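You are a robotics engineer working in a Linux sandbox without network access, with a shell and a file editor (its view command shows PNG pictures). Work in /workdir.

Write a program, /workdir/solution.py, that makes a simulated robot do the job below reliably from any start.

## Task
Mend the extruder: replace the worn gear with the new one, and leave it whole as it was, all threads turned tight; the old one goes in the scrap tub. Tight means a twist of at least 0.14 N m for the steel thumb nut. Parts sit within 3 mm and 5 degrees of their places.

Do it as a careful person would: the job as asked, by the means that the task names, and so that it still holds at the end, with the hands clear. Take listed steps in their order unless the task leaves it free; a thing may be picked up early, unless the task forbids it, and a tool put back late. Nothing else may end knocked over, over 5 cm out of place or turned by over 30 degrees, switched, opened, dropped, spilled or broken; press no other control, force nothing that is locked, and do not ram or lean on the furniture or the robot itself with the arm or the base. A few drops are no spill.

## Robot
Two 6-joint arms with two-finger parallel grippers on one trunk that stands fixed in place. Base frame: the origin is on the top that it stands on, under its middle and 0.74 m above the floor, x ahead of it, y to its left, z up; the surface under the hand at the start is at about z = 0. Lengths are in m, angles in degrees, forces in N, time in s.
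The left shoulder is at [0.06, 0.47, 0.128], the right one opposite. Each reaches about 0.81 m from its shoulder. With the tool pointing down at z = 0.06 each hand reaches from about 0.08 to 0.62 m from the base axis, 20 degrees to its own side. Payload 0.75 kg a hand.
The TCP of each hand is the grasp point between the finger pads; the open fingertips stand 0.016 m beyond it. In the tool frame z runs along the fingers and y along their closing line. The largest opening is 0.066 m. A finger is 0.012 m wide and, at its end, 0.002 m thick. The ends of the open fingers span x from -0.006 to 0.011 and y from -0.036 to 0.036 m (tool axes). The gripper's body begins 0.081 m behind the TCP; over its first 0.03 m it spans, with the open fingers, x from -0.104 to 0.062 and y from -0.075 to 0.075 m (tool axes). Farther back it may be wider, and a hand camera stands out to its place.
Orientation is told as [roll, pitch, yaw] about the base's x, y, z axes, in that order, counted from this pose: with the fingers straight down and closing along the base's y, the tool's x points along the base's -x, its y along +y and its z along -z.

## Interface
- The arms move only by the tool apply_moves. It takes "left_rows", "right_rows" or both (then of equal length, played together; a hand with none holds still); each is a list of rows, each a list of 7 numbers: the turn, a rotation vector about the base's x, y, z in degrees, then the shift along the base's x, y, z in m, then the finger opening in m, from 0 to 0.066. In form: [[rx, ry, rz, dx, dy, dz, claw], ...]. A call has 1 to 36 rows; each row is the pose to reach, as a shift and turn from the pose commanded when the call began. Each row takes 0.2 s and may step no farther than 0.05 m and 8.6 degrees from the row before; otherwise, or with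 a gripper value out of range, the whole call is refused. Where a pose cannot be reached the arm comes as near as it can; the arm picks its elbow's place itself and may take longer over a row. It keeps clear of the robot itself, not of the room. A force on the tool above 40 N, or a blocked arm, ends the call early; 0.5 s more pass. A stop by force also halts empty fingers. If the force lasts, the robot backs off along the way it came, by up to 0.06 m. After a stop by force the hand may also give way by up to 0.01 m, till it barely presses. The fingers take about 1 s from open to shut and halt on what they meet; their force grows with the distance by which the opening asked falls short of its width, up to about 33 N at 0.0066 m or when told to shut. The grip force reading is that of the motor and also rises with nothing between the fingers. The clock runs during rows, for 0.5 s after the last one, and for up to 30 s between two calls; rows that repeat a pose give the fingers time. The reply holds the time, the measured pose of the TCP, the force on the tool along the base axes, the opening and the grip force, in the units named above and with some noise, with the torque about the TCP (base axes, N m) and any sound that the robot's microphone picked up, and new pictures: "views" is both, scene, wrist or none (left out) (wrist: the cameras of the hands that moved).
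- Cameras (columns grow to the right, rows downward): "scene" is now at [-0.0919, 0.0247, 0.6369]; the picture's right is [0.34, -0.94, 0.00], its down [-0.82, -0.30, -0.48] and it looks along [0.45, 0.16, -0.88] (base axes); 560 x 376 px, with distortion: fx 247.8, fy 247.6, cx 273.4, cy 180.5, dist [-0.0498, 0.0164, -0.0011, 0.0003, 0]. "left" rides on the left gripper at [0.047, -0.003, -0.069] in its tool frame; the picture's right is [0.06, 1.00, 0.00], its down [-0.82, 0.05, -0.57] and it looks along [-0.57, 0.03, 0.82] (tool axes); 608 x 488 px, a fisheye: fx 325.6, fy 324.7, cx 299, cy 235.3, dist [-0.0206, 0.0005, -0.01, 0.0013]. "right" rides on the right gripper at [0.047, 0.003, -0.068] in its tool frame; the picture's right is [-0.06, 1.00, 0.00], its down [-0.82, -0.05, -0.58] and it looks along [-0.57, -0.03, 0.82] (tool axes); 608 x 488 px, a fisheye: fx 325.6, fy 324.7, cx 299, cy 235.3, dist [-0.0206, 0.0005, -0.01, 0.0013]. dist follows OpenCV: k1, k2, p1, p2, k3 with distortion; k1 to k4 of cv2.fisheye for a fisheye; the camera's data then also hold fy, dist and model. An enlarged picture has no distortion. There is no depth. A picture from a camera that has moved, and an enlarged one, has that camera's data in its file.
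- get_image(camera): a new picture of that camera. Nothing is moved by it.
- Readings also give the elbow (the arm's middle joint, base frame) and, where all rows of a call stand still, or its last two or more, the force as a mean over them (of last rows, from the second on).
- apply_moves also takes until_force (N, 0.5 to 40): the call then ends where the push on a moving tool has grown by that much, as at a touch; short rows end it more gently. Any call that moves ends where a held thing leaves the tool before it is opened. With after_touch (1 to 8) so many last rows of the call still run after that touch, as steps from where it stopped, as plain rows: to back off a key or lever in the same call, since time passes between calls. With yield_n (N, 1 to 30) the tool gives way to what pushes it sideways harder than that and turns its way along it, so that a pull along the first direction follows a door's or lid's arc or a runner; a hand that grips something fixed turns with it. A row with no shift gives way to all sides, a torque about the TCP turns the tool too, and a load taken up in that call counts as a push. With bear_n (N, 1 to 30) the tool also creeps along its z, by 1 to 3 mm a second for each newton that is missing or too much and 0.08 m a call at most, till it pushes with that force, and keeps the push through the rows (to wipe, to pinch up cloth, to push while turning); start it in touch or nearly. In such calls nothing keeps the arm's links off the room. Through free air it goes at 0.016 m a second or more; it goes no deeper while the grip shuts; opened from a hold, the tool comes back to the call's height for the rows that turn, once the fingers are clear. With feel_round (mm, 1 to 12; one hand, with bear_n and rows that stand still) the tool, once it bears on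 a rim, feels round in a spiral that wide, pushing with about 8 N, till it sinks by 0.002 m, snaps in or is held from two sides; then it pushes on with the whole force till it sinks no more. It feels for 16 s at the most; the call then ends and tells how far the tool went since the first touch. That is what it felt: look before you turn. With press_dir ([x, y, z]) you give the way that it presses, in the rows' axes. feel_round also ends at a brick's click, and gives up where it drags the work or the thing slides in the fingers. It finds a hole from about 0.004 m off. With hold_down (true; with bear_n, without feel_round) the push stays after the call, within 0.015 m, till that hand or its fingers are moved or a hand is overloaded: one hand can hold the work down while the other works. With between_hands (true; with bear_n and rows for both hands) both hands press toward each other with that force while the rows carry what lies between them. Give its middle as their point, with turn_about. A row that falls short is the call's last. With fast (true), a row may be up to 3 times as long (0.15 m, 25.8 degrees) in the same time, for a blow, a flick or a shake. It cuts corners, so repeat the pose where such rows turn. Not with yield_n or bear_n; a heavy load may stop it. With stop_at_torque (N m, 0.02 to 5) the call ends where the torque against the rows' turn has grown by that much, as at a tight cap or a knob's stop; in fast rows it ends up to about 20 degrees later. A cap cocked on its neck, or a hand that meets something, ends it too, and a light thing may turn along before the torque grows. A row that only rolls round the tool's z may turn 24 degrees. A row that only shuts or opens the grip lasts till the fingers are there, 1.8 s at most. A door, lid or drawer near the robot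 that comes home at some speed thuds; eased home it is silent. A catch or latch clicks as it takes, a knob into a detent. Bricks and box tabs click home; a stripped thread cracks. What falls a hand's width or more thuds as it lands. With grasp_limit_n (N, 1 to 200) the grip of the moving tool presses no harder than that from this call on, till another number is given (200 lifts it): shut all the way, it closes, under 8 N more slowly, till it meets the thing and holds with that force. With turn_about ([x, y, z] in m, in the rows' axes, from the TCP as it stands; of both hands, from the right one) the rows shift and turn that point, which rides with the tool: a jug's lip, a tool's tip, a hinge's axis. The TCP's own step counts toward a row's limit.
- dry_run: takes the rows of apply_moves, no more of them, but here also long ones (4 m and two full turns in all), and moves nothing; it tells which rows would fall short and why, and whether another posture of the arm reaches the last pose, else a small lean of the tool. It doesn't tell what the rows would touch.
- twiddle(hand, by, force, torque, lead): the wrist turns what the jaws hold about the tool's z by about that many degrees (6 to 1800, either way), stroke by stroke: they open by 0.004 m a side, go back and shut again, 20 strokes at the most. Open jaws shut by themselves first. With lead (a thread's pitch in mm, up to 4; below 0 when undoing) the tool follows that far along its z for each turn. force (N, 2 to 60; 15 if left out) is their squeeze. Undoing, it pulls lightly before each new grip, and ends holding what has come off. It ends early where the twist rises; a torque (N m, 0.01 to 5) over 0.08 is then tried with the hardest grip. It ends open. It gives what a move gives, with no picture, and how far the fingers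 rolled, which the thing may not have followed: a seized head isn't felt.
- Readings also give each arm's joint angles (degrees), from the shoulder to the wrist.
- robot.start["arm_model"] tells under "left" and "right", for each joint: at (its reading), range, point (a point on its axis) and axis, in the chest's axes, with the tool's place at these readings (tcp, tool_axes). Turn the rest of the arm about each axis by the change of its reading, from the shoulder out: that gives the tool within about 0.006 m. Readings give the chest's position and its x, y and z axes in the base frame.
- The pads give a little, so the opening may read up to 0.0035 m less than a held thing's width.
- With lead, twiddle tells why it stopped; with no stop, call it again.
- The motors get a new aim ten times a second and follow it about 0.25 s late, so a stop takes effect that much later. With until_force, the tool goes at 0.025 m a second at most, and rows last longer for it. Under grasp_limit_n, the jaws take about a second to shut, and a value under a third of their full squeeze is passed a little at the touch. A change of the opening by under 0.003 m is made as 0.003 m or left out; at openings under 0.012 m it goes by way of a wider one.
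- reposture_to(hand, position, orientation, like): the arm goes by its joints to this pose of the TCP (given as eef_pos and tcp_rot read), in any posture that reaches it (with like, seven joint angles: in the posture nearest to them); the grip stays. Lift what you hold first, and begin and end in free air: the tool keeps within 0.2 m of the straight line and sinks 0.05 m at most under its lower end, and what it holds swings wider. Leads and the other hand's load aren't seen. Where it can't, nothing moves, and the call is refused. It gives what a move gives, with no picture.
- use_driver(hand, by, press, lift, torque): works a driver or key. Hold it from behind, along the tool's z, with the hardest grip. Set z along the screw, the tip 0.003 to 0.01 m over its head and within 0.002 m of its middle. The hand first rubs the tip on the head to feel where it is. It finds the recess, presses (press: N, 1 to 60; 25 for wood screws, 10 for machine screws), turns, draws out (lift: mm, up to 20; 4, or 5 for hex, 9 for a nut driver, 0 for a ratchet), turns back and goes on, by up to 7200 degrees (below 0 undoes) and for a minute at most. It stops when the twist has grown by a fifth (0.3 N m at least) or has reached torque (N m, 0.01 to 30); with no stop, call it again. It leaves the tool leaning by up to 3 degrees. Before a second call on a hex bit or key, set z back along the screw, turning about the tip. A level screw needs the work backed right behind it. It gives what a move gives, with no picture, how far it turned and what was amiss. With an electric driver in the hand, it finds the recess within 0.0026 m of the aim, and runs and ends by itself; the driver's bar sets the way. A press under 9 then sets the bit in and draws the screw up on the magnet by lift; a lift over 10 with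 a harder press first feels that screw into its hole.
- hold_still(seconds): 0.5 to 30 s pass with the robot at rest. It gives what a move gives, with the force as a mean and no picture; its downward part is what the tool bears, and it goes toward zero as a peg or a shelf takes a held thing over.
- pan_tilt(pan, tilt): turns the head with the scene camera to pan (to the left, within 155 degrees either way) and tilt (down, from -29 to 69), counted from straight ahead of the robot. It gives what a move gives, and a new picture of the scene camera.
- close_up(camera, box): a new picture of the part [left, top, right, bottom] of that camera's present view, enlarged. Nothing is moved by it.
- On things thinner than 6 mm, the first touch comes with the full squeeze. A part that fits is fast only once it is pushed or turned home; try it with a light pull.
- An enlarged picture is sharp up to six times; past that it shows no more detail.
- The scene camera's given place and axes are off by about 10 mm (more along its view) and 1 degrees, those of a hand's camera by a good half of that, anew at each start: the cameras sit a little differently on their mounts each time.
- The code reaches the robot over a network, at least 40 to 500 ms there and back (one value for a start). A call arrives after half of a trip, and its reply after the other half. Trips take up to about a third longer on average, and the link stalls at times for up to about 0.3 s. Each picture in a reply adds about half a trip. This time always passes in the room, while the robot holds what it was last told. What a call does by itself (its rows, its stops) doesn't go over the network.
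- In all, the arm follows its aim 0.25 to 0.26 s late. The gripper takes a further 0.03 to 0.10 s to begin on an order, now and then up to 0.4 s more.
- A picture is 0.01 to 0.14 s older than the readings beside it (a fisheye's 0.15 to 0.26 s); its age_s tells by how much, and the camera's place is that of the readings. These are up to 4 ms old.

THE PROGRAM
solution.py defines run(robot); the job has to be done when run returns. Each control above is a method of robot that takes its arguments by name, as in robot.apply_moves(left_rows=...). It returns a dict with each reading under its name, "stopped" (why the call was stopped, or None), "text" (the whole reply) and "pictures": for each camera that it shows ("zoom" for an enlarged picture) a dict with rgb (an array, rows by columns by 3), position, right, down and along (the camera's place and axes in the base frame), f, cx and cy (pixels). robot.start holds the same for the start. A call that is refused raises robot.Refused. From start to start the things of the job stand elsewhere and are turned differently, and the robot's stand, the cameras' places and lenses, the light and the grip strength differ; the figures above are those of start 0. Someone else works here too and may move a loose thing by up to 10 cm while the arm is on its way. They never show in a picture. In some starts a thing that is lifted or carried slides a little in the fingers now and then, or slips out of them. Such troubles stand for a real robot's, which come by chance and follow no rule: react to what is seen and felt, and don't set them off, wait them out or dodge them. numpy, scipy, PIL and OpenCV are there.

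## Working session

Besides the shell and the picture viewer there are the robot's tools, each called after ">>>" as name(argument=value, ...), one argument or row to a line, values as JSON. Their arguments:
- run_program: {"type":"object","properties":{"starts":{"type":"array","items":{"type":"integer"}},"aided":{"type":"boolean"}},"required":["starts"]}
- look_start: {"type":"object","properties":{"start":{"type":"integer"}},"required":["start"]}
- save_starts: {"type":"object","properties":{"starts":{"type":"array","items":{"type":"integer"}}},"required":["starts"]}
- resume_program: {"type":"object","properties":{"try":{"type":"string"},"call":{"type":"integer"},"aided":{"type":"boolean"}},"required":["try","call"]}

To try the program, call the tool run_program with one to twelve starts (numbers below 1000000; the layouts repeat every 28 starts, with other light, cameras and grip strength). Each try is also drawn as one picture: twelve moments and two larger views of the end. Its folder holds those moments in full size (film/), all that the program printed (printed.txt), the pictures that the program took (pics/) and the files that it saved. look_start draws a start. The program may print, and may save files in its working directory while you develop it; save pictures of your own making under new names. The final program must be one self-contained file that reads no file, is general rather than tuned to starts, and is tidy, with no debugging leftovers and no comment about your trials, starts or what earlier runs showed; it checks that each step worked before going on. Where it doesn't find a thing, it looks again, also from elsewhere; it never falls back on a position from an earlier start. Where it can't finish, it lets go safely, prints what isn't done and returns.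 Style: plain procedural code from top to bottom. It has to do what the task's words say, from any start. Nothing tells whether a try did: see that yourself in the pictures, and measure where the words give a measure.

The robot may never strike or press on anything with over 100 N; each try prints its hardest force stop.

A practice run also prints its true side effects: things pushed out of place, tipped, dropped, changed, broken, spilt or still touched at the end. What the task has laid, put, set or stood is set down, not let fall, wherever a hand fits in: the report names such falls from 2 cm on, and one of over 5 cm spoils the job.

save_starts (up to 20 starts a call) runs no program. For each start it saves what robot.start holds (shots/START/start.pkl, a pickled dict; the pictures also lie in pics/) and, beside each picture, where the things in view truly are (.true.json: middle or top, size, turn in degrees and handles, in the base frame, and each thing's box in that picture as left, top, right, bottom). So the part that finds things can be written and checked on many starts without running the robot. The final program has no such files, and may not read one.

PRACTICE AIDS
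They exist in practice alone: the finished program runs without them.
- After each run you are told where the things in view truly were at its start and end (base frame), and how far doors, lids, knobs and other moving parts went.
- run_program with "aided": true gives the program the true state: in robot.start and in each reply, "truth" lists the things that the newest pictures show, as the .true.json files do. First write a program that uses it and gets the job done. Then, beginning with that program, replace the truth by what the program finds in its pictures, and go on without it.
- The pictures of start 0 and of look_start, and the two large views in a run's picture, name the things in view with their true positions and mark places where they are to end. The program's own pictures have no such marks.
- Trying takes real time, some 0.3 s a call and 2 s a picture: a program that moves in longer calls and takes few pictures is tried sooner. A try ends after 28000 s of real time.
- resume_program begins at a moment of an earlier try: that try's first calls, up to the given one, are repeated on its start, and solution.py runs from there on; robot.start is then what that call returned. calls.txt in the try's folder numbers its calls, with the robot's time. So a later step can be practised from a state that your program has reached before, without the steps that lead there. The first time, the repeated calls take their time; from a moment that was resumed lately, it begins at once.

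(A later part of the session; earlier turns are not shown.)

```bash
cd /workdir && sed -n 900,1400p sol.py
```

```text
        pic = scene_picture(robot, around(guess, 80 if part == 'bridge' else 45), 30)
        T = confirm(pic, part, [guess], (3, 3) if part == 'bridge' else (1, 3))
        if T is not None and -15 < T[2, 3] < 22:
            ray = T[:3, 3] - pic['eye'][:3, 3]
            return at(*-ray * T[2, 3] / ray[2]) @ T
    return None


def seek_from_hands(robot, part):
    for hand in ARM:
        get_acquainted(robot, hand)
        side = np.sign(SHOULDER[hand][1])
        for y, x, _ in lattice((40, 120, 200, 280), (90, 0), (0,)):
            view = stance((x, y * side, TRAVEL - 12), facing(hand))
            if passable(robot, hand, route(hand, view)):
                travel(robot, hand, view)
                pic = hand_picture(robot, hand)
                T = confirm(pic, part, guesses_near(pic, part, view, 0), (3, 5))
                if T is not None and -8 < T[2, 3] < 12:
                    return T
    return None


def search(robot, part):
    """Find a part whose place is not known: on its pin if it was there last, else on the bench."""
    for seek in [seek_on_pin] * (part in MOUNTED) + [seek_from_head, seek_from_hands]:
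        T = seek(robot, part)
        log('search', seek.__name__, part, brief(T), truth(part))  #D
        if T is not None:
            PLACE[part] = T
            if seek is not seek_on_pin:
                MOUNTED.discard(part)
            return
    raise RuntimeError('the %s was not found' % part)


# ---------------------------------------------------------------------------- handling parts

def grip_point(part, T, lean=0.):
    return carry(T, (0, 0, SHAPE[part]['grip'] + .08 * abs(lean)))


def holds_for(hand, part, any_way):
    """The ways to hold the part: drawback, the tool's yaw, and how far behind the part's middle it grips."""
    if part != 'bridge':
        return [(0, yaw, 0) for yaw in ([facing(hand)] if part in MOUNTED else range(0, 360, 10))]
    return [(turn / 20 + back / 2, yaw_of(PLACE[part]) + facing(hand) + turn, back)
            for turn in (0, 180) for back in (0, 20, 40) if any_way or turn + back == 0]


def plan_grip(robot, part, goal=None):
    """The hand and tool pose to pick the part up with, such that the hand can take it on to the goal."""
    options = []
    for hand in ARM:
        for lean in LEANS if goal is None else leans_for(hand, grip_point(part, goal)):
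            for drawback, yaw, back in holds_for(hand, part, goal is None and part not in MOUNTED):
                point = carry(at(*grip_point(part, PLACE[part], lean), yaw), (-back, 0, 0))
                drawback += .3 * abs(lean) + 2 * (hand == 'left')
                options.append((drawback, hand, stance(point, yaw, lean)))
    return choose(robot, options, part)


def footprint(part, T, margin=0.):
    """The cells of the bench's map that the part covers."""
    return (abs(carry(inv(T), ROOM['bench'][0])[..., :2]) - margin < SHAPE[part]['half'][:2]).all(2)


def pick_up(robot, hand, part, grip):
    arm, planned, shape = ARM[hand], PLACE[part], SHAPE[part]
    get_acquainted(robot, hand)
    travel(robot, hand, raised(grip, 45))
    fingers(robot, hand, shape['width'] + 12)
    offset = inv(at(*planned[:3, 3], yaw_of(planned) * (part == 'bridge'))) @ grip
    for tries in (1, 4):
        T = look_at(robot, hand, part)
        turn = wrap(yaw_of(T) - yaw_of(planned)) if part == 'bridge' else 0
        if apart(T, planned) > 20 or abs(turn) > 10:
            raise RuntimeError('the %s has been moved' % part)
        grip = at(*T[:3, 3], yaw_of(T) * (part == 'bridge')) @ offset
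        approach(robot, hand, raised(grip, 12), 1.2, tries=tries)
    if lower(robot, hand, grip[2, 3] + .5, stride=5) and tool(hand)[2, 3] > grip[2, 3] + 3:
        raise RuntimeError('the fingers met something on the way to the %s' % part)
    fingers(robot, hand, 0)
    log('gripped', part, opening(hand), gap(grip, tool(hand)).round(1), NOW[hand + '_gripper_force'])  #D
    if not -3.5 < opening(hand) - shape['width'] < 1.5:
        raise RuntimeError('the fingers missed the %s' % part)
    arm['holds'], arm['grip'] = part, inv(tool(hand)) @ PLACE.pop(part)
    if part in MOUNTED:
        MOUNTED.remove(part)
        rise(robot, hand, tool(hand)[2, 3] + SEAT[part][2] - T[2, 3] + 5, 5)
    else:
        if 'bench' in ROOM:
            ROOM['bench'][1][footprint(part, T, 10)] = True
        rise(robot, hand, tool(hand)[2, 3] + 20, 8)
        outward = (T[:3, 3] - SHOULDER[hand]) * (1, 1, 0)
        overhang = SHOULDER_RADIUS + max(shape['half']) - norm(outward)
        if overhang > 0:
            follow(robot, hand, [at(*outward * overhang / norm(outward)) @ arm['aim']], 10)


def upright(hand, target, yaw):
    """The tool pose, at about this yaw, at which the held part stands upright at the target."""
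    grip = ARM[hand]['grip']
    if ARM[hand]['holds'] == 'bridge':
        return target @ inv(grip)
    start = stance((0, 0, 0), yaw)
    axis = (start @ grip)[:3, 2]
    across = np.cross(axis, (0, 0, 1))
    T = pose(across / (norm(across) + 1e-9) * np.degrees(np.arccos(min(axis[2], 1.)))) @ start
    return at(*(target[:3, 3] - (T @ grip)[:3, 3])) @ T


def height_over(robot, hand, z):
    """How far the held part is above this height. Where it seems high, it may only have slid."""
    if (tool(hand) @ ARM[hand]['grip'])[2, 3] > z + 2.5:
        look_in_hand(robot, hand)
    return (tool(hand) @ ARM[hand]['grip'])[2, 3] - z


def let_go(robot, hand):
    """Open the fingers and draw them up off the part."""
    arm = ARM[hand]
    part = arm['holds']
    send(robot, hand, [raised(arm['aim'], 4)])
    PLACE[part], arm['holds'] = tool(hand) @ arm['grip'], None
    fingers(robot, hand, SHAPE[part]['width'] + 12)
    rise(robot, hand, tool(hand)[2, 3] + 25, 8)


def free_spots(part, near, reserved=()):
    """Poses on the bench with room for the part and the fingers, with their drawbacks, best first."""
    points, wood = ROOM['bench']
    free = wood.copy()
    for other, T in [item for item in PLACE.items() if item[0] not in MOUNTED] + list(reserved):
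        free &= ~footprint(other, T)
    free &= (points[..., 0] > -70) & (points[..., 0] < 200)
    room = 2 * cv2.distanceTransform(free.astype('u1'), cv2.DIST_L2, 5)
    if part == 'bridge':
        room = cv2.erode(room, np.ones((1, 51)))
    else:
        room = room - SHAPE[part]['half'][0] + 9
    drawback = .1 * norm(points[..., :2] - near, axis=2) - np.minimum(room, 29)
    for post in ((0, 0), (0, -470)):
        drawback += .25 * np.maximum(195 - norm(points[..., :2] - post, axis=2), 0)
    cells = np.argwhere((room > 22)[::5, ::5]) * 5
    return sorted(((drawback[i, j], at(*points[i, j])) for i, j in cells), key=lambda spot: spot[0])


def put_down(robot, hand, targets, ignored=None):
    """Set the held part down at the best of the targets (drawback, pose)."""
    arm = ARM[hand]
    part = arm['holds']
    holds = [upright(hand, np.eye(4), yaw) for yaw in ((0,) if part == 'bridge' else range(0, 360, 30))]
    options = [(drawback, hand, target @ T) for drawback, target in targets for T in holds]
    _, T = choose(robot, [option for option in options if within_reach(hand, option[2], 10)][:400], ignored)
    target = T @ arm['grip']
    travel(robot, hand, raised(T, 60))
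    look_in_hand(robot, hand)
    follow(robot, hand, [command_for(hand, upright(hand, raised(target, 35), yaw_of(T)))])
    lower(robot, hand, target[2, 3] + 1, arm['grip'], 6, 12)
    height = height_over(robot, hand, target[2, 3])
    log('put', part, round(height, 1), truth(part))  #D
    if height > (15 if ignored else 9):
        ROOM.pop('bench')
        raise RuntimeError('something is in the way of the %s' % part)
    let_go(robot, hand)
    look_at(robot, hand, part)


def lay_aside(robot, hand):
    """Set what the hand holds on the bench, where it is easy to take on from."""
    part = ARM[hand]['holds']
    if 'bench' not in ROOM:
        survey(robot)
    reserved = []
    for other in sorted(MOUNTED & {'bridge', 'bearing'}, reverse=True):
        reserved += [(other, T) for _, T in free_spots(other, HANDY, reserved)[:1]]
    near = (ROOM['extruder'] + ROOM['tub'])[:2, 3] / 2 if part == 'worn gear' and 'tub' in ROOM else HANDY
    put_down(robot, hand, free_spots(part, near, reserved))


def move_aside(robot, part):
    hand, grip = plan_grip(robot, part)
    pick_up(robot, hand, part, grip)
    lay_aside(robot, hand)


def plan_transfer(robot, part, goal):
    """A grip that takes the part to the goal. Where there is none, the part is moved elsewhere first."""
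    try:
        return plan_grip(robot, part, goal)
    except RuntimeError:
        move_aside(robot, part)
        return plan_grip(robot, part, goal)


def in_tub(part):
    return (abs(carry(inv(ROOM['tub']), PLACE[part][:3, 3])[:2]) < (22, 37)).all()


def scrap(robot, part):
    survey(robot)
    if 'tub' not in ROOM:
        raise RuntimeError('the scrap tub was not found')
    if not in_tub(part):
        floor = raised(ROOM['tub'], -26)
        hand, grip = plan_transfer(robot, part, floor)
        pick_up(robot, hand, part, grip)
        put_down(robot, hand, [(abs(y) / 3, floor @ at(0, y, 0)) for y in (0, -15, 15)], 'tub')
        survey(robot)
    if not in_tub(part):
        raise RuntimeError('the %s is not in the tub' % part)


def recheck(robot, part):
    """See that the scrapped part still lies in the tub, and put it back there if not."""
    search(robot, part)
    scrap(robot, part)


def sight_pin(robot, hand, part, lean):
    """A held part hides its pin. So the empty hand first takes its bearings from where it will be."""
    get_acquainted(robot, hand)
    T = stance(grip_point(part, seat_of(part, SEAT[part][2] + 12)), facing(hand), lean)
    travel(robot, hand, raised(T, 20))
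    fingers(robot, hand, 40)
    approach(robot, hand, T, 1, tries=1)
    take_bearings(hand_picture(robot, hand), hand)


def mount(robot, part):
    """Thread the part onto its pin and let it down to its seat."""
    _, rest, tip = SEAT[part]
    hand, grip = plan_transfer(robot, part, seat_of(part))
    sight_pin(robot, hand, part, np.copysign(tilt_of(grip), -grip[2, 0]))
    pick_up(robot, hand, part, grip)
    arm, yaw = ARM[hand], facing(hand)
    travel(robot, hand, upright(hand, seat_of(part, tip + 30), yaw))
    for attempt in range(8):
        approach(robot, hand, upright(hand, seat_of(part, tip + 15), yaw), 1, tries=1)
        if not look_in_hand(robot, hand):
            raise RuntimeError('the %s does not lie well in the fingers' % part)
        aside = carry(at(0, 0, 0, 137.5 * attempt), (.7 * (attempt > 1), 0, 0))
        target = upright(hand, at(*aside) @ seat_of(part, tip + 3), yaw)
        approach(robot, hand, target, .5, arm['grip'], 8)
        threaded = not lower(robot, hand, tip - 4, arm['grip'], 1.5, push=14)
        log('thread', part, attempt, threaded, truth(part))  #D
        if threaded:
            break
    else:
        raise RuntimeError('the %s does not go onto its pin' % part)
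    for turn in (4, -8, 6, 0):
        lower(robot, hand, rest + 1, arm['grip'], 4, 2, 10)
        height = height_over(robot, hand, rest)
        log('seat', part, round(height, 1), truth(part))  #D
        if height < 2.5 or not turn:
            break
        follow(robot, hand, [nudge(arm['aim'], np.array([0, 0, turn * (part != 'bridge'), 0, 0, 5]))])
    if height > 2.5:
        raise RuntimeError('the %s does not go down' % part)
    let_go(robot, hand)
    MOUNTED.add(part)
    miss = gap(seat_of(part), look_at(robot, hand, part))
    if norm(miss[3:5]) > 2.5 or abs(miss[5]) > 2:
        raise RuntimeError('the %s does not sit right' % part)


# ---------------------------------------------------------------------------- turning the nuts

def nut_height(robot, nut):
    """Look at the nut on its stud. Gives the height of its underside."""
    view_pin(robot, nut)
    return look_at(robot, 'right', nut)[2, 3]


def straddle(robot, nut, offset):
    """Put the open fingers round the nut, its axis so far from the tool's."""
    T = stance(grip_point(nut, seat_of(nut, PLACE[nut][2, 3])), 90) @ at(PAD[0] - offset, 0, 0)
    approach(robot, 'right', raised(T, 12), 1., tries=4)
    if lower(robot, 'right', T[2, 3] + 1, stride=5):
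        raise RuntimeError('the fingers met something on the way to the %s' % nut)


def twist(robot, nut, degrees):
    """One slow stroke with the nut in the middle of the pads. Gives the twist that is left at its end."""
    straddle(robot, nut, PAD[0])
    fingers(robot, 'right', 0)
    axis = ARM['right']['aim'] @ at(PAD[0], 0, 0)
    send(robot, 'right', [axis @ at(0, 0, -2 * s, -degrees * s) @ at(-PAD[0], 0, 0)
                          for s in np.linspace(0, 1, 15)])
    torque = abs(NOW['right_moment'][2])
    log('twist', nut, degrees, torque, gap(measured('right'), ARM['right']['aim'])[2].round(1), opening('right'), truth(nut))  #D
    leave_nut(robot)
    return torque


def leave_nut(robot):
    fingers(robot, 'right', 28)
    rise(robot, 'right', tool('right')[2, 3] + 15)
    reset_aim(robot, 'right')


def stroke_range(robot, nut):
    """The widest range of the wrist's roll over the nut, either side of 0, that is clear of the
    leaflet and of the robot itself."""
    centre = stance(grip_point(nut, seat_of(nut, NUT_DOWN)), 90) @ at(PAD[0], 0, 0)
    boxes = [ROOM['leaflet']] if 'leaflet' in ROOM else []
    ends = []
    for way in (-1, 1):
        angle = 30
        for wider in range(45, 151, 15):
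            T = centre @ at(0, 0, 0, -way * wider)
            if clearance(T, boxes) < 10 or not passable(robot, 'right', tour('right', T, 8)):
                break
            angle = wider
        ends.append(way * angle)
    log('range', ends)  #D
    return ends


def rolled(hub, start, end):
    return [hub @ at(0, 0, 0, -angle) for angle in np.linspace(start, end, int(abs(end - start) / 22) + 2)]


def spin(robot, nut, turns, torque):
    """Turn the nut stroke by stroke, counterclockwise for turns above 0, or until the torque is met."""
    arm = ARM['right']
    way = int(np.sign(turns))
    start, end = stroke_range(robot, nut)[::way]
    height, left = PLACE[nut][2, 3], 360 * abs(turns)
    straddle(robot, nut, 0)
    hub = at(-.4, 1.5, 4) @ arm['aim']
    while left > 20:
        send(robot, 'right', [arm['aim']] + rolled(hub, wrap(yaw_of(arm['aim']) - yaw_of(hub)), start), 28)
        miss = carry(seat_of(nut, height), (0, 0, NUT['grip'] + PAD[2])) - tool('right')[:3, 3]
        if norm(miss[:2]) > 5 or tool('right')[2, 3] < NUT_DOWN + 16.5:
            raise RuntimeError('the fingers have drifted off the %s' % nut)
        hub = at(*np.clip(.5 * miss, -2, 2)) @ hub
        stroke = min(abs(end - start), left)
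        ended = send(robot, 'right', rolled(hub, start, start + way * stroke), 0, torque)
        log('  stroke', -miss.round(1), (tool('right')[:3, 3] - seat_of(nut)[:3, 3])[:2].round(1), opening('right'), ended, truth(nut))  #D
        height = np.clip(height + PITCH * way * stroke / 360, NUT_DOWN, NUT_LOOSE)
        left = 0 if ended or opening('right') < 13 else left - stroke
    PLACE[nut] = seat_of(nut, height)
    leave_nut(robot)


def unscrew(robot, nut):
    """Turn the nut until it has left the thread and only rests on the stud."""
    height = nut_height(robot, nut)
    for _ in range(4):
        if height < NUT_DOWN + 2:
            twist(robot, nut, min(stroke_range(robot, nut)[1], 70))
            height = NUT_DOWN
        spin(robot, nut, max((NUT_LOOSE - height) / PITCH, .4) + .4, .3)
        height = nut_height(robot, nut)
        if height > NUT_LOOSE - 1:
            return
    raise RuntimeError('the %s does not come loose' % nut)


def screw_on(robot, nut):
    """Put the nut on its stud and run it down to the bridge."""
    if nut not in MOUNTED:
        mount(robot, nut)
    for _ in range(4):
        height = nut_height(robot, nut)
        if height < NUT_DOWN + 1.7:
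            return
        spin(robot, nut, -(height - NUT_DOWN) / PITCH - 1.5, .12)
    raise RuntimeError('the %s does not run down' % nut)


def tighten(robot, nut):
    """Twist the nut until the fingers slip on it, again and again. The reading is rough, so the
    nut counts as tight only when several strokes have ended at the full twist."""
    twists = TWISTS.setdefault(nut, [])
    nut_height(robot, nut)
    widest = max(stroke_range(robot, nut)[0], -90)
    while len(twists) < 30:
        twists.append(twist(robot, nut, widest * (6 + len(twists) % 4) / 9))
        firm = np.flatnonzero(np.array(twists) >= TIGHT)
        if len(firm) >= 5 and len(twists) - firm[0] >= 6:
            print('The %s withstands a twist of %.2f N m.' % (nut, np.median(twists[firm[0]:])))
            return
    raise RuntimeError('the %s does not get tight' % nut)


# ---------------------------------------------------------------------------- the job

def look_over(robot, _):
    """Find the extruder, with its parts in their places, and the new gear."""
    for hand in ARM:
        park(robot, hand)
    MOUNTED.update(set(SHAPE) - {'new gear'})
    find_extruder(robot)
    for part in MOUNTED:
        PLACE[part] = seat_of(part, NUT_DOWN if SHAPE[part] is NUT else None)
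    search(robot, 'new gear')


def take_off(robot, part):
    if part in MOUNTED:
        if SHAPE[part] is NUT:
            unscrew(robot, part)
        move_aside(robot, part)


def recover(robot):
    """After a mishap: note what has left the fingers, lift the hands, and set down what they still hold."""
    for hand, arm in ARM.items():
        if arm['parked']:
            continue
        fingers(robot, hand, arm['width'])
        part = arm['holds']
        if part and opening(hand) < SHAPE[part]['width'] - 4:
            arm['holds'] = None
            if apart(tool(hand), seat_of(part)) < 20:
                MOUNTED.add(part)
        if not arm['holds']:
            fingers(robot, hand, max(opening(hand), 30))
        height = max(TRAVEL - arm['aim'][2, 3], 20)
        for x, y, _ in [(0, 0, 0)] + list(ring(30, 0)[::6]):
            way = [at(x, y, z) @ arm['aim'] for z in (min(height, 40), height)]
            if passable(robot, hand, way):
                follow(robot, hand, way, 8)
                break
        reset_aim(robot, hand)
    for hand, arm in ARM.items():
        if arm['holds']:
            lay_aside(robot, hand)


def withdraw(robot, _):
    recover(robot)
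    for hand in ARM:
        park(robot, hand)


def release(robot, _):
    """The last resort for a part that found no free place: let it down until it rests, and let go."""
    for hand, arm in ARM.items():
        park(robot, hand)
        if arm['holds']:
            follow(robot, hand, [in_lane(hand, arm['aim'])])
            lower(robot, hand, 0, arm['grip'], 6, 12)
            let_go(robot, hand)
            park(robot, hand)


def persist(robot, action, thing):
    """Do one step of the job, and begin it anew after a mishap. Tells whether it was done."""
    stage(robot, action, thing)  #D
    for attempt in range(8):
        try:
            if attempt:
                recover(robot)
            if thing in SHAPE and thing not in PLACE:
                search(robot, thing)
            action(robot, thing)
            return True
        except (RuntimeError, robot.Refused) as trouble:
            log('TROUBLE', action.__name__, thing, trouble, truth(thing))  #D
            reason = str(trouble)
            if 'choice' in ROOM:
                ROOM['mishaps'].append(ROOM.pop('choice'))
    print('Gave up: %s.' % reason)
    return False


STEPS = [(look_over, 'bench'),
         (take_off, 'right nut'), (take_off, 'left nut'), (take_off, 'bridge'), (take_off, 'bearing'),
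         (scrap, 'worn gear'), (mount, 'new gear'), (mount, 'bearing'), (mount, 'bridge'),
         (screw_on, 'right nut'), (screw_on, 'left nut'), (tighten, 'right nut'), (tighten, 'left nut'),
         (recheck, 'worn gear')]


def run(robot):
    for store in (NOW, ARM, ROOM, PLACE, MOUNTED, TWISTS):
        store.clear()
    NOW.update(robot.start)
    ROOM['mishaps'] = []
    for hand in SHOULDER:
        ARM[hand] = {'aim': measured(hand), 'width': min(opening(hand), 66.), 'error': np.zeros(6),
                     'mount': inv(measured(hand)) @ camera_pose(robot.start['pictures'][hand]),
                     'mount known': False, 'sighted': False, 'parked': False, 'holds': None}
    undone = []
    for action, thing in STEPS:
        blocked = any(failed is not tighten for failed, _ in undone)
        if blocked or not persist(robot, action, thing):
            undone.append((action, thing))
    if not persist(robot, withdraw, 'hands'):
        persist(robot, release, 'hands')
    for action, thing in undone:
        print('Not done: %s the %s.' % (action.__name__.replace('_', ' '), thing))
    if not undone:
        print('The gear is replaced.')
```

```bash
cd /workdir && cat dev.py && cat mk.py && cat sm.py && ls runs | tail -20
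```

```text
# ============================ dev hooks
import pickle, time, traceback, builtins, copy
np.set_printoptions(suppress=True, linewidth=200)
DEV = {'calls': 0, 'truth': {}, 'n': 0, 't0': time.time(), 'stage': 0, 'save': True}
def log(*a):
    if DEV.get('stdout'): return builtins.print(*a)
    with open('log.txt', 'a') as f: builtins.print('%d %.0f' % (DEV['calls'], NOW.get('clock', 0)), *a, file=f)
def brief(T):
    return None if T is None else '(%.1f %.1f %.1f y%.1f t%.1f)' % (*T[:3, 3], yaw_of(T), tilt_of(T))
def truth(part):
    key = 'nut' if 'nut' in part else part
    ts = [t for n, l in DEV['truth'].items() if key in n for t in l]
    return 'T' + ' '.join('(%d %d %d y%s t%s)' % (*[round(1000 * v) for v in t.get('centre', t.get('top'))], t.get('yaw'), t.get('tilt')) for t in ts) if ts else ''
def drawn(pic, model, T, scale=1):
    im = cv2.resize(pic['rgb'].astype('u1'), None, fx=scale, fy=scale, interpolation=cv2.INTER_CUBIC)
    for kind, points, normals, where in outlines(pic, model, T, 4):
        e, tr = find_edges(pic, kind, where, normals, 3)
        for a, b, t in zip(where, e, tr):
            u = ((a + .5) * scale - .5).round().astype(int)
            cv2.circle(im, tuple(map(int, u)), scale // 2, (0, 255, 0) if t > .3 and norm(a - b) < 1.3 else (255, 0, 255) if t > .3 else (255, 0, 0), -1)
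    return im
def keep(name, pic, model=None, T=None):
    if not DEV['save']: return
    base = 'k%04d_%s' % (DEV['calls'], name)
    if model is None:
        pickle.dump(({**pic, 'rgb': cv2.imencode('.png', pic['rgb'].astype('u1'))[1], 'hidden': cv2.imencode('.png', pic['hidden'])[1]}, state()), open(base + '.pkl', 'wb'))
    else:
        cv2.imwrite(base + '.jpg', drawn(pic, model, T)[..., ::-1], [cv2.IMWRITE_JPEG_QUALITY, 92])
def load(f):
    pic, st = pickle.load(open(f, 'rb'))
    pic['rgb'] = cv2.imdecode(pic['rgb'], -1).astype('f4'); pic['hidden'] = cv2.imdecode(pic['hidden'], -1)
    restore(st)
    return pic
def keep_map(image, wood):
    if DEV['save']: cv2.imwrite('k%04d_map.jpg' % DEV['calls'], np.vstack([image, image * np.where(wood, .3, 1)[..., None]])[::-1, ::-1, ::-1].astype('u1'))
def state(full=False):
    return {'NOW': {k: v for k, v in NOW.items() if k not in ('pictures', 'arm_model')}, 'ARM': ARM, 'PLACE': PLACE, 'MOUNTED': MOUNTED,
            'ROOM': {k: v for k, v in ROOM.items() if full or k != 'bench'}, 'calls': DEV['calls']}
def restore(st):
    for n in ('NOW', 'ARM', 'PLACE', 'MOUNTED', 'ROOM'):
        globals()[n].clear(); globals()[n].update(st[n])
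    DEV['calls'] = st['calls']
def stage(robot, action, part):
    log('==== STAGE', action.__name__, part, 'real %.0f' % (time.time() - DEV['t0']))
    pickle.dump({**state(True), 'step': STEPS.index((action, part)) if (action, part) in STEPS else None}, open('s%04d.pkl' % DEV['calls'], 'wb'))
class Counted:
    def __init__(self, robot): self.r = robot; self.start = robot.start; self.Refused = robot.Refused; self.note(robot.start)
    def note(self, r):
        new = {}
        for t in r.get('truth', []): new.setdefault(t['name'], []).append(t)
        if new: DEV['truth'] = new
    def __getattr__(self, n):
        def call(**k):
            DEV['calls'] += 1
            r = getattr(self.r, n)(**k); self.note(r)
            extra = [l for l in r['text'].split('\n') if any(w in l for w in ('sound', 'thud', 'click', 'crack', 'heard', 'reach,', 'stopped'))]
            if extra and n != 'dry_run': log('  TEXT', extra)
            return r
        return call
real_run = run
def run(robot):
    robot = Counted(robot)
    try: main(robot)
    except Exception: log('CRASH', traceback.format_exc()); raise
    log('END real %.0f' % (time.time() - DEV['t0']))
def main(robot): real_run(robot)
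def resume(robot, f, last=None):
    st = pickle.load(open('/workdir/runs/' + f, 'rb')); restore(st); NOW.update(robot.start)
    for action, part in STEPS[st['step']:last]: persist(robot, action, part)
def midway(robot, f, *steps):
    load('/workdir/runs/' + f); NOW.update(robot.start)
    for action, part in steps: persist(robot, action, part)
import sys,py_compile
s=open('sol.py').read()
if sys.argv[1:]==['final']: s=''.join(l for l in s.splitlines(True) if not l.rstrip().endswith('#D'))
else: s+=open('dev.py').read()+(''.join(a+'\n' for a in sys.argv[1:]))
open('solution.py','w').write(s);py_compile.compile('solution.py',doraise=True)
"""summary of runs: python3 sm.py 028"""
import sys,glob,re
def nuts(l): return [tuple(map(float,m)) for m in re.findall(r'\((-?\d+) (-?\d+) (-?\d+) y(-?[\d.]+) t\d+\)',l)]
for d in sorted(glob.glob('runs/%s_*'%sys.argv[1])):
    L=open(d+'/log.txt').read().split('\n')
    g=[l.split()[-1] for l in L if ' gripped ' in l]
    past=[]
    for n,pick in (('right',min),('left',max)):
        try:
            k=[i for i,l in enumerate(L) if 'STAGE screw_on '+n in l][0]
            e=[l for l in L[k:] if 'look %s nut'%n in l and any(t[2]==106 for t in nuts(l))][0]
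            t0=[t for t in nuts(e) if t[2]==106][0]
            tw=[l for l in L[k:] if ' twist %s nut'%n in l]
            y=[[t for t in nuts(l) if abs(t[1]-t0[1])<3][0][3] for l in (tw[0],tw[-1])]
            past.append('%d>%d n%d'%((t0[3]-y[0]+180)%360-180,(t0[3]-y[1]+180)%360-180,len(tw)))
        except IndexError: pass
    print('==',d[5:], L[-2][:30],'grip',g[:1],'past',past)
    print('  thread',*[l.split(' T(')[0].split()[-2] for l in L if ' thread ' in l and 'True' in l],'seat',*[l.split(' T(')[0].split()[-1] for l in L if ' seat ' in l],'put',*[l.split(' T(')[0].split()[-1] for l in L if ' put ' in l],'maxF',max([float(l.split(',')[-1][:-1]) for l in L if '  lower' in l]+[0]))
    n=0
    for l in L:
        if 'TROUBLE' in l or 'CRASH' in l or ('TEXT' in l and 'torque grew' not in l):
            n+=1
            if n<=int((sys.argv+[6])[2]): print('  ',l.replace('; the commanded pose is now the measured one','')[:170])
    if n>int((sys.argv+[6])[2]): print('  ',n,'notes')
049_start177
049_start178
049_start179
049_start180
049_start181
049_start182
049_start183
050_start182
051_start182
051_start184
051_start185
051_start186
051_start187
051_start188
051_start189
051_start190
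051_start191
051_start192
051_start193
051_start194
```

```bash
cd /workdir && grep -n "" runs/051_start188/log.txt | sed -n '/take_off bridge/,$p' | cut -c1-230 | head -150
```

```text
167:220 329 ==== STAGE take_off bridge real 375
168:221 329 choose right (75.6 -113.9 104.0 y89.5 t0.0) roll 2 cost -15.0 8
169:225 340 bearings right 436 0.91 change [-0.24  0.04  0.09 -1.29  1.01 -0.52]
170:225 340   fit bridge (75.6 -116.5 85.3 y-0.5 t0.0) 374 0.92 True
171:225 340   fit bridge (75.6 -116.5 85.3 y-0.5 t0.0) 374 0.92 True
172:225 340 look bridge (75.6 -116.5 85.3 y-0.5 t0.0) T(95 -120 90 y-90.0 t0)
173:226 344   approach [ 0.4  -0.25 -0.37 -0.12  0.99  0.11]
174:227 344 bearings right 437 0.99 change [ 0.   -0.14 -0.27  0.03  0.23  0.25]
175:227 344   fit bridge (75.6 -116.7 85.1 y-0.5 t0.2) 451 0.92 True
176:227 344   fit bridge (75.6 -116.7 85.1 y-0.5 t0.2) 451 0.92 True
177:227 344 look bridge (75.6 -116.7 85.1 y-0.5 t0.2) T(95 -120 90 y-90.0 t0)
178:228 347   approach [ 0.42 -0.11  0.01 -1.04  0.41 -1.1 ]
179:229 348   lower [  76.4 -115.1  113.5] [0.5 1.1 0.1] [0.0, 0.8, 5.0]
180:230 349   lower [  76.4 -115.9  107. ] [0.5 1.9 1.6] [-0.7, 1.3, 4.7]
181:231 350   lower [  76.6 -115.6  105.4] [0.3 1.6 1.3] [0.1, 1.5, 4.5]
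182:232 351   lower [  76.4 -115.2  103.7] [0.5 1.2 1.5] [-0.2, 0.7, 4.3]
183:233 352 gripped bridge 23.3 [-0.4  0.2  0.1 -0.1 -1.  -0.5] 20.7
184:235 355   dry right hand would fall short: row 7, 8, 9, 10, 11 (row 7: the arm would meet the robot's body; short by 0.026 m and 0.0 degrees; no clear posture reaches the last pose from here; it does with the tool 
185:236 355   dry right hand would fall short: row 7, 8, 9, 10, 11 (row 7: the arm would meet the robot's body; short by 0.017 m and 0.0 degrees; no clear posture reaches the last pose from here; it does with the tool 
186:237 355   dry right hand would fall short: row 7, 8, 9, 10, 11 (row 7: the arm would meet the robot's body; short by 0.023 m and 0.0 degrees; no clear posture reaches the last pose from here; it does with the tool 
187:238 355   dry right hand would fall short: row 7, 8, 9, 10, 11 (row 7: the arm would meet the robot's body; short by 0.026 m and 0.0 degrees; no clear posture reaches the last pose from here; it does with the tool 
188:239 355   dry right hand would fall short: row 7, 8, 9, 10, 11 (row 7: the arm would meet the robot's body; short by 0.011 m and 0.0 degrees; no clear posture reaches the last pose from here; it does with the tool 
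189:240 355 choose right (139.9 -338.4 18.5 y90.1 t0.6) roll 31 cost 3.0 8
190:243 362   fit bridge (140.1 -339.1 62.3 y-2.2 t2.0) 146 0.33 True
191:243 362   fit bridge (140.7 -334.0 65.0 y-1.9 t4.3) 128 0.28 True
192:243 362   fit bridge (139.7 -337.1 60.8 y-2.2 t2.1) 142 0.31 True
193:243 362   fit bridge (139.7 -342.4 60.7 y0.6 t20.9) 429 0.98 True
194:243 362   fit bridge (139.7 -342.4 60.7 y0.6 t20.9) 426 0.98 True
195:243 362   fit bridge (139.7 -342.4 60.7 y0.6 t20.9) 427 0.98 True
196:243 362   fit bridge (139.7 -342.4 60.7 y0.6 t20.9) 426 0.98 True
197:243 362   fit bridge (139.7 -342.4 60.7 y0.6 t20.9) 427 0.98 True
198:243 362   fit bridge (139.7 -342.4 60.7 y0.6 t20.9) 429 0.97 True
199:243 362   fit bridge (139.7 -342.4 60.7 y0.6 t20.9) 427 0.98 True
200:243 362   fit bridge (140.2 -339.8 61.8 y-1.6 t6.5) 152 0.35 True
201:243 362   fit bridge (139.3 -340.4 56.8 y-1.1 t9.5) 158 0.36 True
202:243 362   fit bridge (139.0 -340.2 55.0 y-1.8 t4.6) 152 0.34 True
203:243 362   fit bridge (140.5 -341.8 64.2 y-1.3 t8.5) 141 0.33 True
204:243 362   fit bridge (139.7 -343.1 61.2 y-2.4 t0.6) 131 0.3 True
205:243 362   fit bridge (139.2 -343.3 57.2 y-1.1 t9.4) 160 0.37 True
206:243 362   fit bridge (138.9 -343.2 55.2 y-1.8 t4.5) 155 0.35 True
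207:243 362   fit bridge (140.3 -346.0 65.9 y-1.9 t3.9) 130 0.31 True
208:243 362   fit bridge (140.2 -345.8 65.2 y-1.9 t4.3) 133 0.32 True
209:243 362   fit bridge (139.1 -346.3 57.5 y-1.2 t9.0) 161 0.38 True
210:243 362   fit bridge (138.8 -346.1 55.4 y-1.9 t4.3) 156 0.36 True
211:243 362 in hand bridge [-20.72   0.59   0.16  -0.15  -2.29  -0.41] (139.7 -342.4 60.7 y0.6 t20.9) T(156 -341 64 y-89.0 t22)
212:245 364   TEXT ["right hand out of reach, approached as far as the arm can: row 2 (row 2: the arm would meet the robot's body; short by 0.006 m and 0.0 degrees)"]
213:245 365   lower [ 141.2 -340.6   35.9] [-1.2  0.4 -6.9] [3.7, 2.9, 3.6]
214:246 365   fit bridge (141.6 -340.1 36.2 y-2.7 t2.6) 112 0.25 True
215:246 365   fit bridge (142.8 -336.0 40.8 y-2.5 t3.5) 84 0.18 True
216:246 365   fit bridge (142.2 -335.0 37.7 y-2.9 t1.6) 85 0.19 True
217:246 365   fit bridge (141.2 -335.1 33.9 y-2.9 t2.4) 103 0.22 True
218:246 365   fit bridge (141.1 -343.3 35.1 y1.4 t20.1) 341 0.86 True
219:246 365   fit bridge (142.7 -338.8 41.0 y-2.5 t3.5) 92 0.19 True
220:246 365   fit bridge (141.8 -338.2 36.0 y-2.4 t4.1) 107 0.23 True
221:246 365   fit bridge (141.5 -339.0 35.1 y-2.6 t3.2) 111 0.25 True
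222:246 365   fit bridge (141.1 -335.3 31.0 y-1.9 t7.0) 108 0.25 True
223:246 365   fit bridge (141.9 -342.4 37.6 y-2.3 t4.6) 107 0.25 True
224:246 365   fit bridge (141.7 -340.4 35.7 y-2.0 t6.0) 112 0.25 True
225:246 365   fit bridge (140.5 -339.8 30.9 y-2.4 t4.1) 116 0.26 True
226:246 365   fit bridge (140.4 -338.6 30.2 y-2.6 t3.0) 113 0.26 True
227:246 365   fit bridge (141.7 -344.5 37.7 y-2.9 t1.6) 96 0.24 True
228:246 365   fit bridge (141.1 -343.5 34.9 y-2.9 t1.6) 104 0.26 True
229:246 365   fit bridge (140.4 -342.5 30.9 y-2.4 t3.8) 118 0.29 True
230:246 365   fit bridge (140.1 -341.4 29.3 y-2.5 t3.5) 122 0.29 True
231:246 365   fit bridge (141.3 -347.3 36.7 y-2.9 t1.6) 101 0.26 True
232:246 365   fit bridge (140.4 -346.4 32.0 y-2.3 t4.6) 121 0.3 True
233:246 365   fit bridge (140.2 -345.3 30.7 y-2.5 t3.5) 119 0.3 True
234:246 365   fit bridge (139.9 -344.2 29.1 y-2.7 t2.9) 124 0.28 True
235:246 365 in hand bridge [-19.36   1.09   0.19  -0.15  -2.65  -0.77] (141.1 -343.3 35.1 y1.4 t20.1) T(159 -338 40 y-88.0 t21)
236:246 365 put bridge 35.1 T(159 -338 40 y-88.0 t21)
237:246 365 TROUBLE take_off bridge something is in the way of the bridge T(159 -338 40 y-88.0 t21)
238:254 377 tub (76.5 152.5 30.0 y-0.0 t0.0) T(95 150 4 y-90.0 tNone) (95 150 15 y-90.0 t0)
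239:254 377 leaflet (252.7 -115.5 0.0 y-1.1 t0.0) 214 T(268 -114 142 y-91.0 t0)
240:255 377   dry right hand would fall short: row 9, 10, 11, 12, 13 (row 9: the arm would meet the robot's body; short by 0.032 m and 0.0 degrees; no clear posture reaches the last pose from here)
241:256 377   dry right hand would fall short: row 9, 10, 11, 12, 13 (row 9: the arm would meet the robot's body; short by 0.035 m and 0.0 degrees; no clear posture reaches the last pose from here)
242:257 377   dry right hand would fall short: row 9, 10, 11, 12, 13 (row 9: the arm would meet the robot's body; short by 0.036 m and 0.0 degrees; no clear posture reaches the last pose from here)
243:258 377   dry right hand would fall short: row 9, 10, 11, 12, 13 (row 9: the arm would meet the robot's body; short by 0.029 m and 0.0 degrees; no clear posture reaches the last pose from here)
244:259 377   dry right hand would fall short: row 9, 10, 11, 12, 13 (row 9: the arm would meet the robot's body; short by 0.036 m and 0.0 degrees; no clear posture reaches the last pose from here)
245:260 377   dry right hand would fall short: row 10, 11, 12, 13, 14, 15 (row 10: the arm would meet the robot's body; short by 0.012 m and 0.0 degrees; no clear posture reaches the last pose from here; it does with t
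246:261 377   dry right hand would fall short: row 11, 12, 13, 14, 15 (row 11: the arm would meet the robot's body; short by 0.114 m and 0.0 degrees; no clear posture reaches the last pose from here; it does with the t
247:262 377   dry right hand would fall short: row 11, 12, 13, 14, 15 (row 11: the arm would meet the robot's body; short by 0.057 m and 0.0 degrees; no clear posture reaches the last pose from here; it does with the t
248:263 377   dry right hand would fall short: row 11, 12, 13, 14, 15 (row 11: the arm would meet the robot's body; short by 0.088 m and 0.0 degrees; no clear posture reaches the last pose from here; it does with the t
249:264 377   dry right hand would fall short: row 11, 12, 13, 14, 15 (row 11: the arm would meet the robot's body; short by 0.09 m and 0.0 degrees; no clear posture reaches the last pose from here; it does with the to
250:265 377   dry right hand would fall short: row 10, 11, 12, 13, 14, 15 (row 10: the arm would meet the robot's body; short by 0.004 m and 0.0 degrees; no clear posture reaches the last pose from here; it does with t
251:266 377   dry right hand would fall short: row 11, 12, 13, 14, 15 (row 11: the arm would meet the robot's body; short by 0.053 m and 0.0 degrees; no clear posture reaches the last pose from here; it does with the t
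252:267 377   dry right hand would fall short: row 10, 11, 12, 13, 14, 15 (row 10: the arm would meet the robot's body; short by 0.014 m and 0.0 degrees; no clear posture reaches the last pose from here; it does with t
253:268 377   dry right hand would fall short: row 10, 11, 12, 13, 14, 15 (row 10: the arm would meet the robot's body; short by 0.003 m and 0.0 degrees; no clear posture reaches the last pose from here; it does with t
254:269 377   dry right hand would fall short: row 11, 12, 13, 14, 15 (row 11: the arm would meet the robot's body; short by 0.055 m and 0.0 degrees; no clear posture reaches the last pose from here; it does with the t
255:270 377   dry right hand would fall short: row 11, 12, 13, 14, 15 (row 11: the arm would meet the robot's body; short by 0.092 m and 0.0 degrees; no clear posture reaches the last pose from here; it does with the t
256:271 377   dry right hand would fall short: row 11, 12, 13, 14, 15 (row 11: the arm would meet the robot's body; short by 0.061 m and 0.0 degrees; no clear posture reaches the last pose from here; it does with the t
257:272 377   dry right hand would fall short: row 11, 12, 13, 14, 15 (row 11: the arm would meet the robot's body; short by 0.035 m and 0.0 degrees; no clear posture reaches the last pose from here; it does with the t
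258:273 377   dry right hand would fall short: row 11, 12, 13, 14, 15 (row 11: the arm would meet the robot's body; short by 0.087 m and 0.0 degrees; no clear posture reaches the last pose from here; it does with the t
259:274 377   dry right hand would fall short: row 11, 12, 13, 14, 15 (row 11: the arm would meet the robot's body; short by 0.058 m and 0.0 degrees; no clear posture reaches the last pose from here; it does with the t
260:275 377   dry right hand would fall short: row 11, 12, 13, 14, 15 (row 11: the arm would meet the robot's body; short by 0.034 m and 0.0 degrees; no clear posture reaches the last pose from here; it does with the t
261:276 377   dry right hand would fall short: row 11, 12, 13, 14, 15 (row 11: the arm would meet the robot's body; short by 0.015 m and 0.0 degrees; no clear posture reaches the last pose from here; it does with the t
262:277 377   dry right hand would fall short: row 11, 12, 13, 14, 15 (row 11: the arm would meet the robot's body; short by 0.109 m and 0.0 degrees; no clear posture reaches the last pose from here; it does with the t
263:278 377   dry right hand would fall short: row 11, 12, 13, 14, 15 (row 11: the arm would meet the robot's body; short by 0.075 m and 0.0 degrees; no clear posture reaches the last pose from here; it does with the t
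264:279 377   dry right hand would fall short: row 11, 12, 13, 14, 15 (row 11: the arm would meet the robot's body; short by 0.045 m and 0.0 degrees; no clear posture reaches the last pose from here; it does with the t
265:280 377   dry right hand would fall short: row 11, 12, 13, 14, 15 (row 11: the arm would meet the robot's body; short by 0.02 m and 0.0 degrees; no clear posture reaches the last pose from here; it does with the to
266:281 377   dry right hand would fall short: row 11, 12, 13, 14, 15 (row 11: the arm would meet the robot's body; short by 0.115 m and 0.0 degrees; no clear posture reaches the last pose from here; it does with the t
267:282 377   dry right hand would fall short: row 11, 12, 13, 14, 15 (row 11: the arm would meet the robot's body; short by 0.086 m and 0.0 degrees; no clear posture reaches the last pose from here; it does with the t
268:283 377   dry right hand would fall short: row 11, 12, 13, 14, 15 (row 11: the arm would meet the robot's body; short by 0.055 m and 0.0 degrees; no clear posture reaches the last pose from here; it does with the t
269:284 377   dry right hand would fall short: row 11, 12, 13, 14, 15 (row 11: the arm would meet the robot's body; short by 0.028 m and 0.0 degrees; no clear posture reaches the last pose from here; it does with the t
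270:285 377   dry right hand would fall short: row 10, 11, 12, 13, 14, 15 (row 10: the arm would meet the robot's body; short by 0.005 m and 0.0 degrees; no clear posture reaches the last pose from here; it does with t
271:286 377   dry right hand would fall short: row 11, 12, 13, 14, 15 (row 11: the arm would meet the robot's body; short by 0.028 m and 0.0 degrees; another posture of the arm reaches the last pose)
272:287 377   dry right hand would fall short: row 11, 12, 13, 14, 15 (row 11: the arm would meet the robot's body; short by 0.096 m and 0.0 degrees; no clear posture reaches the last pose from here; it does with the t
273:288 377   dry right hand would fall short: row 11, 12, 13, 14, 15 (row 11: the arm would meet the robot's body; short by 0.025 m and 0.0 degrees; another posture of the arm reaches the last pose)
274:289 377   dry right hand would fall short: row 11, 12, 13, 14, 15 (row 11: the arm would meet the robot's body; short by 0.064 m and 0.0 degrees; no clear posture reaches the last pose from here; it does with the t
275:290 377   dry right hand would fall short: row 11, 12, 13, 14, 15 (row 11: the arm would meet the robot's body; short by 0.035 m and 0.0 degrees; no clear posture reaches the last pose from here; it does with the t
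276:291 377   dry right hand would fall short: row 11, 12, 13, 14, 15 (row 11: the arm would meet the robot's body; short by 0.026 m and 0.0 degrees; another posture of the arm reaches the last pose)
277:292 377   dry right hand would fall short: row 11, 12, 13, 14, 15 (row 11: the arm would meet the robot's body; short by 0.014 m and 0.0 degrees; no clear posture reaches the last pose from here; it does with the t
278:293 377   dry right hand would fall short: row 10, 11, 12, 13, 14, 15 (row 10: the arm would meet the robot's body; short by 0.008 m and 0.0 degrees; no clear posture reaches the last pose from here; it does with t
279:294 377 choose right (169.6 193.0 18.6 y89.1 t39.5) roll 10 cost 11.7 8
280:297 393   fit bridge (168.8 195.2 59.3 y3.6 t2.5) 27 0.07 True
281:297 393   fit bridge (169.2 200.0 56.6 y2.6 t36.9) 354 0.81 True
282:297 393   fit bridge (167.2 201.2 62.7 y-6.3 t5.7) 108 0.27 True
283:297 393   fit bridge (169.1 201.9 55.7 y-7.2 t2.1) 120 0.31 True
284:297 393   fit bridge (167.4 205.6 60.1 y3.9 t3.5) 92 0.21 True
285:297 393   fit bridge (168.7 196.0 60.1 y3.7 t9.0) 147 0.32 True
286:297 393   fit bridge (168.5 198.4 56.5 y-7.5 t0.7) 112 0.29 True
287:297 393   fit bridge (168.5 199.1 59.3 y3.9 t2.2) 101 0.28 True
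288:297 393   fit bridge (167.5 202.2 51.3 y4.0 t1.2) 75 0.22 True
289:297 393   fit bridge (166.9 197.0 60.9 y-5.0 t11.4) 168 0.36 True
290:297 393   fit bridge (168.8 196.3 54.2 y-7.5 t0.9) 122 0.29 True
291:297 393   fit bridge (168.0 199.1 51.8 y4.0 t0.1) 92 0.25 True
292:297 393   fit bridge (167.6 199.8 52.6 y3.4 t17.3) 164 0.39 True
293:297 393   fit bridge (169.2 192.4 53.2 y-7.3 t5.0) 129 0.33 True
294:297 393   fit bridge (168.7 195.8 51.8 y3.9 t4.4) 122 0.3 True
295:297 393   fit bridge (167.7 199.6 53.1 y3.3 t19.4) 169 0.41 True
296:297 393   fit bridge (167.7 197.5 49.0 y3.9 t3.8) 145 0.36 True
297:297 393   fit bridge (168.3 194.6 52.4 y3.9 t3.3) 113 0.29 True
298:297 393   fit bridge (168.0 196.2 48.4 y3.9 t1.9) 76 0.2 True
299:297 393   fit bridge (167.6 197.0 48.5 y3.9 t2.4) 104 0.26 True
300:297 393   fit bridge (168.6 193.2 46.7 y3.8 t2.0) 85 0.24 True
301:297 393 in hand bridge [37.31 -5.97  0.3   0.53  3.48  2.26] (169.2 200.0 56.6 y2.6 t36.9) T(193 194 59 y-86.0 t36)
302:298 393   TEXT ['right hand out of reach, approached as far as the arm can: row 3 (row 3: the arm is stretched; short by 0.006 m and 9.0 degrees)']
303:298 396 TROUBLE take_off bridge the arm fell short T(191 194 43 y-88.0 t22)
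304:310 398   dry right hand would fall short: row 1, 2, 9, 10, 11, 12, 13 (row 1: the arm is stretched; short by 0.11 m and 0.0 degrees; no clear posture reaches the last pose from here; it does with the tool turned b
305:311 398   dry right hand would fall short: row 1, 2, 10, 11, 12, 13, 14 (row 1: the arm is stretched; short by 0.11 m and 0.0 degrees; no clear posture reaches the last pose from here; it does with the tool turned 
306:312 398   dry right hand would fall short: row 1, 2, 9, 10, 11, 12, 13 (row 1: the arm is stretched; short by 0.11 m and 0.0 degrees; no clear posture reaches the last pose from here; it does with the tool turned b
307:313 398   dry right hand would fall short: row 1, 2 (row 1: the arm is stretched; short by 0.11 m and 0.0 degrees; another posture of the arm reaches the last pose)
308:313 398 choose right (140.9 -338.4 19.3 y88.2 t4.0) roll 35 cost 9.0 8
309:314 398   TEXT ['right hand out of reach, approached as far as the arm can: row 2 (row 2: the arm is stretched; short by 0.012 m and 0.0 degrees)']
310:314 400 TROUBLE take_off bridge the arm fell short T(190 186 25 y-88.0 t18)
311:326 403   dry right hand would fall short: row 1, 2, 9, 10, 11, 12, 13 (row 1: joint 2 at its end (1 is at the shoulder); short by 0.127 m and 0.0 degrees; no clear posture reaches the last pose from here; it does 
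312:327 403   dry right hand would fall short: row 1, 2, 9, 10, 11, 12, 13 (row 1: joint 2 at its end (1 is at the shoulder); short by 0.127 m and 0.0 degrees; no clear posture reaches the last pose from here; it does 
313:328 403   dry right hand would fall short: row 1, 2, 9, 10, 11, 12, 13 (row 1: joint 2 at its end (1 is at the shoulder); short by 0.127 m and 0.0 degrees; no clear posture reaches the last pose from here; it does 
314:329 403   dry right hand would fall short: row 1, 2, 9, 10, 11, 12, 13 (row 1: joint 2 at its end (1 is at the shoulder); short by 0.127 m and 0.0 degrees; no clear posture reaches the last pose from here; it does 
315:330 403   dry right hand would fall short: row 1, 2, 10, 11, 12, 13 (row 1: joint 2 at its end (1 is at the shoulder); short by 0.127 m and 0.0 degrees; no clear posture reaches the last pose from here; it does wit
316:331 403   dry right hand would fall short: row 1, 2 (row 1: joint 2 at its end (1 is at the shoulder); short by 0.127 m and 0.0 degrees; another posture of the arm reaches the last pose)
```

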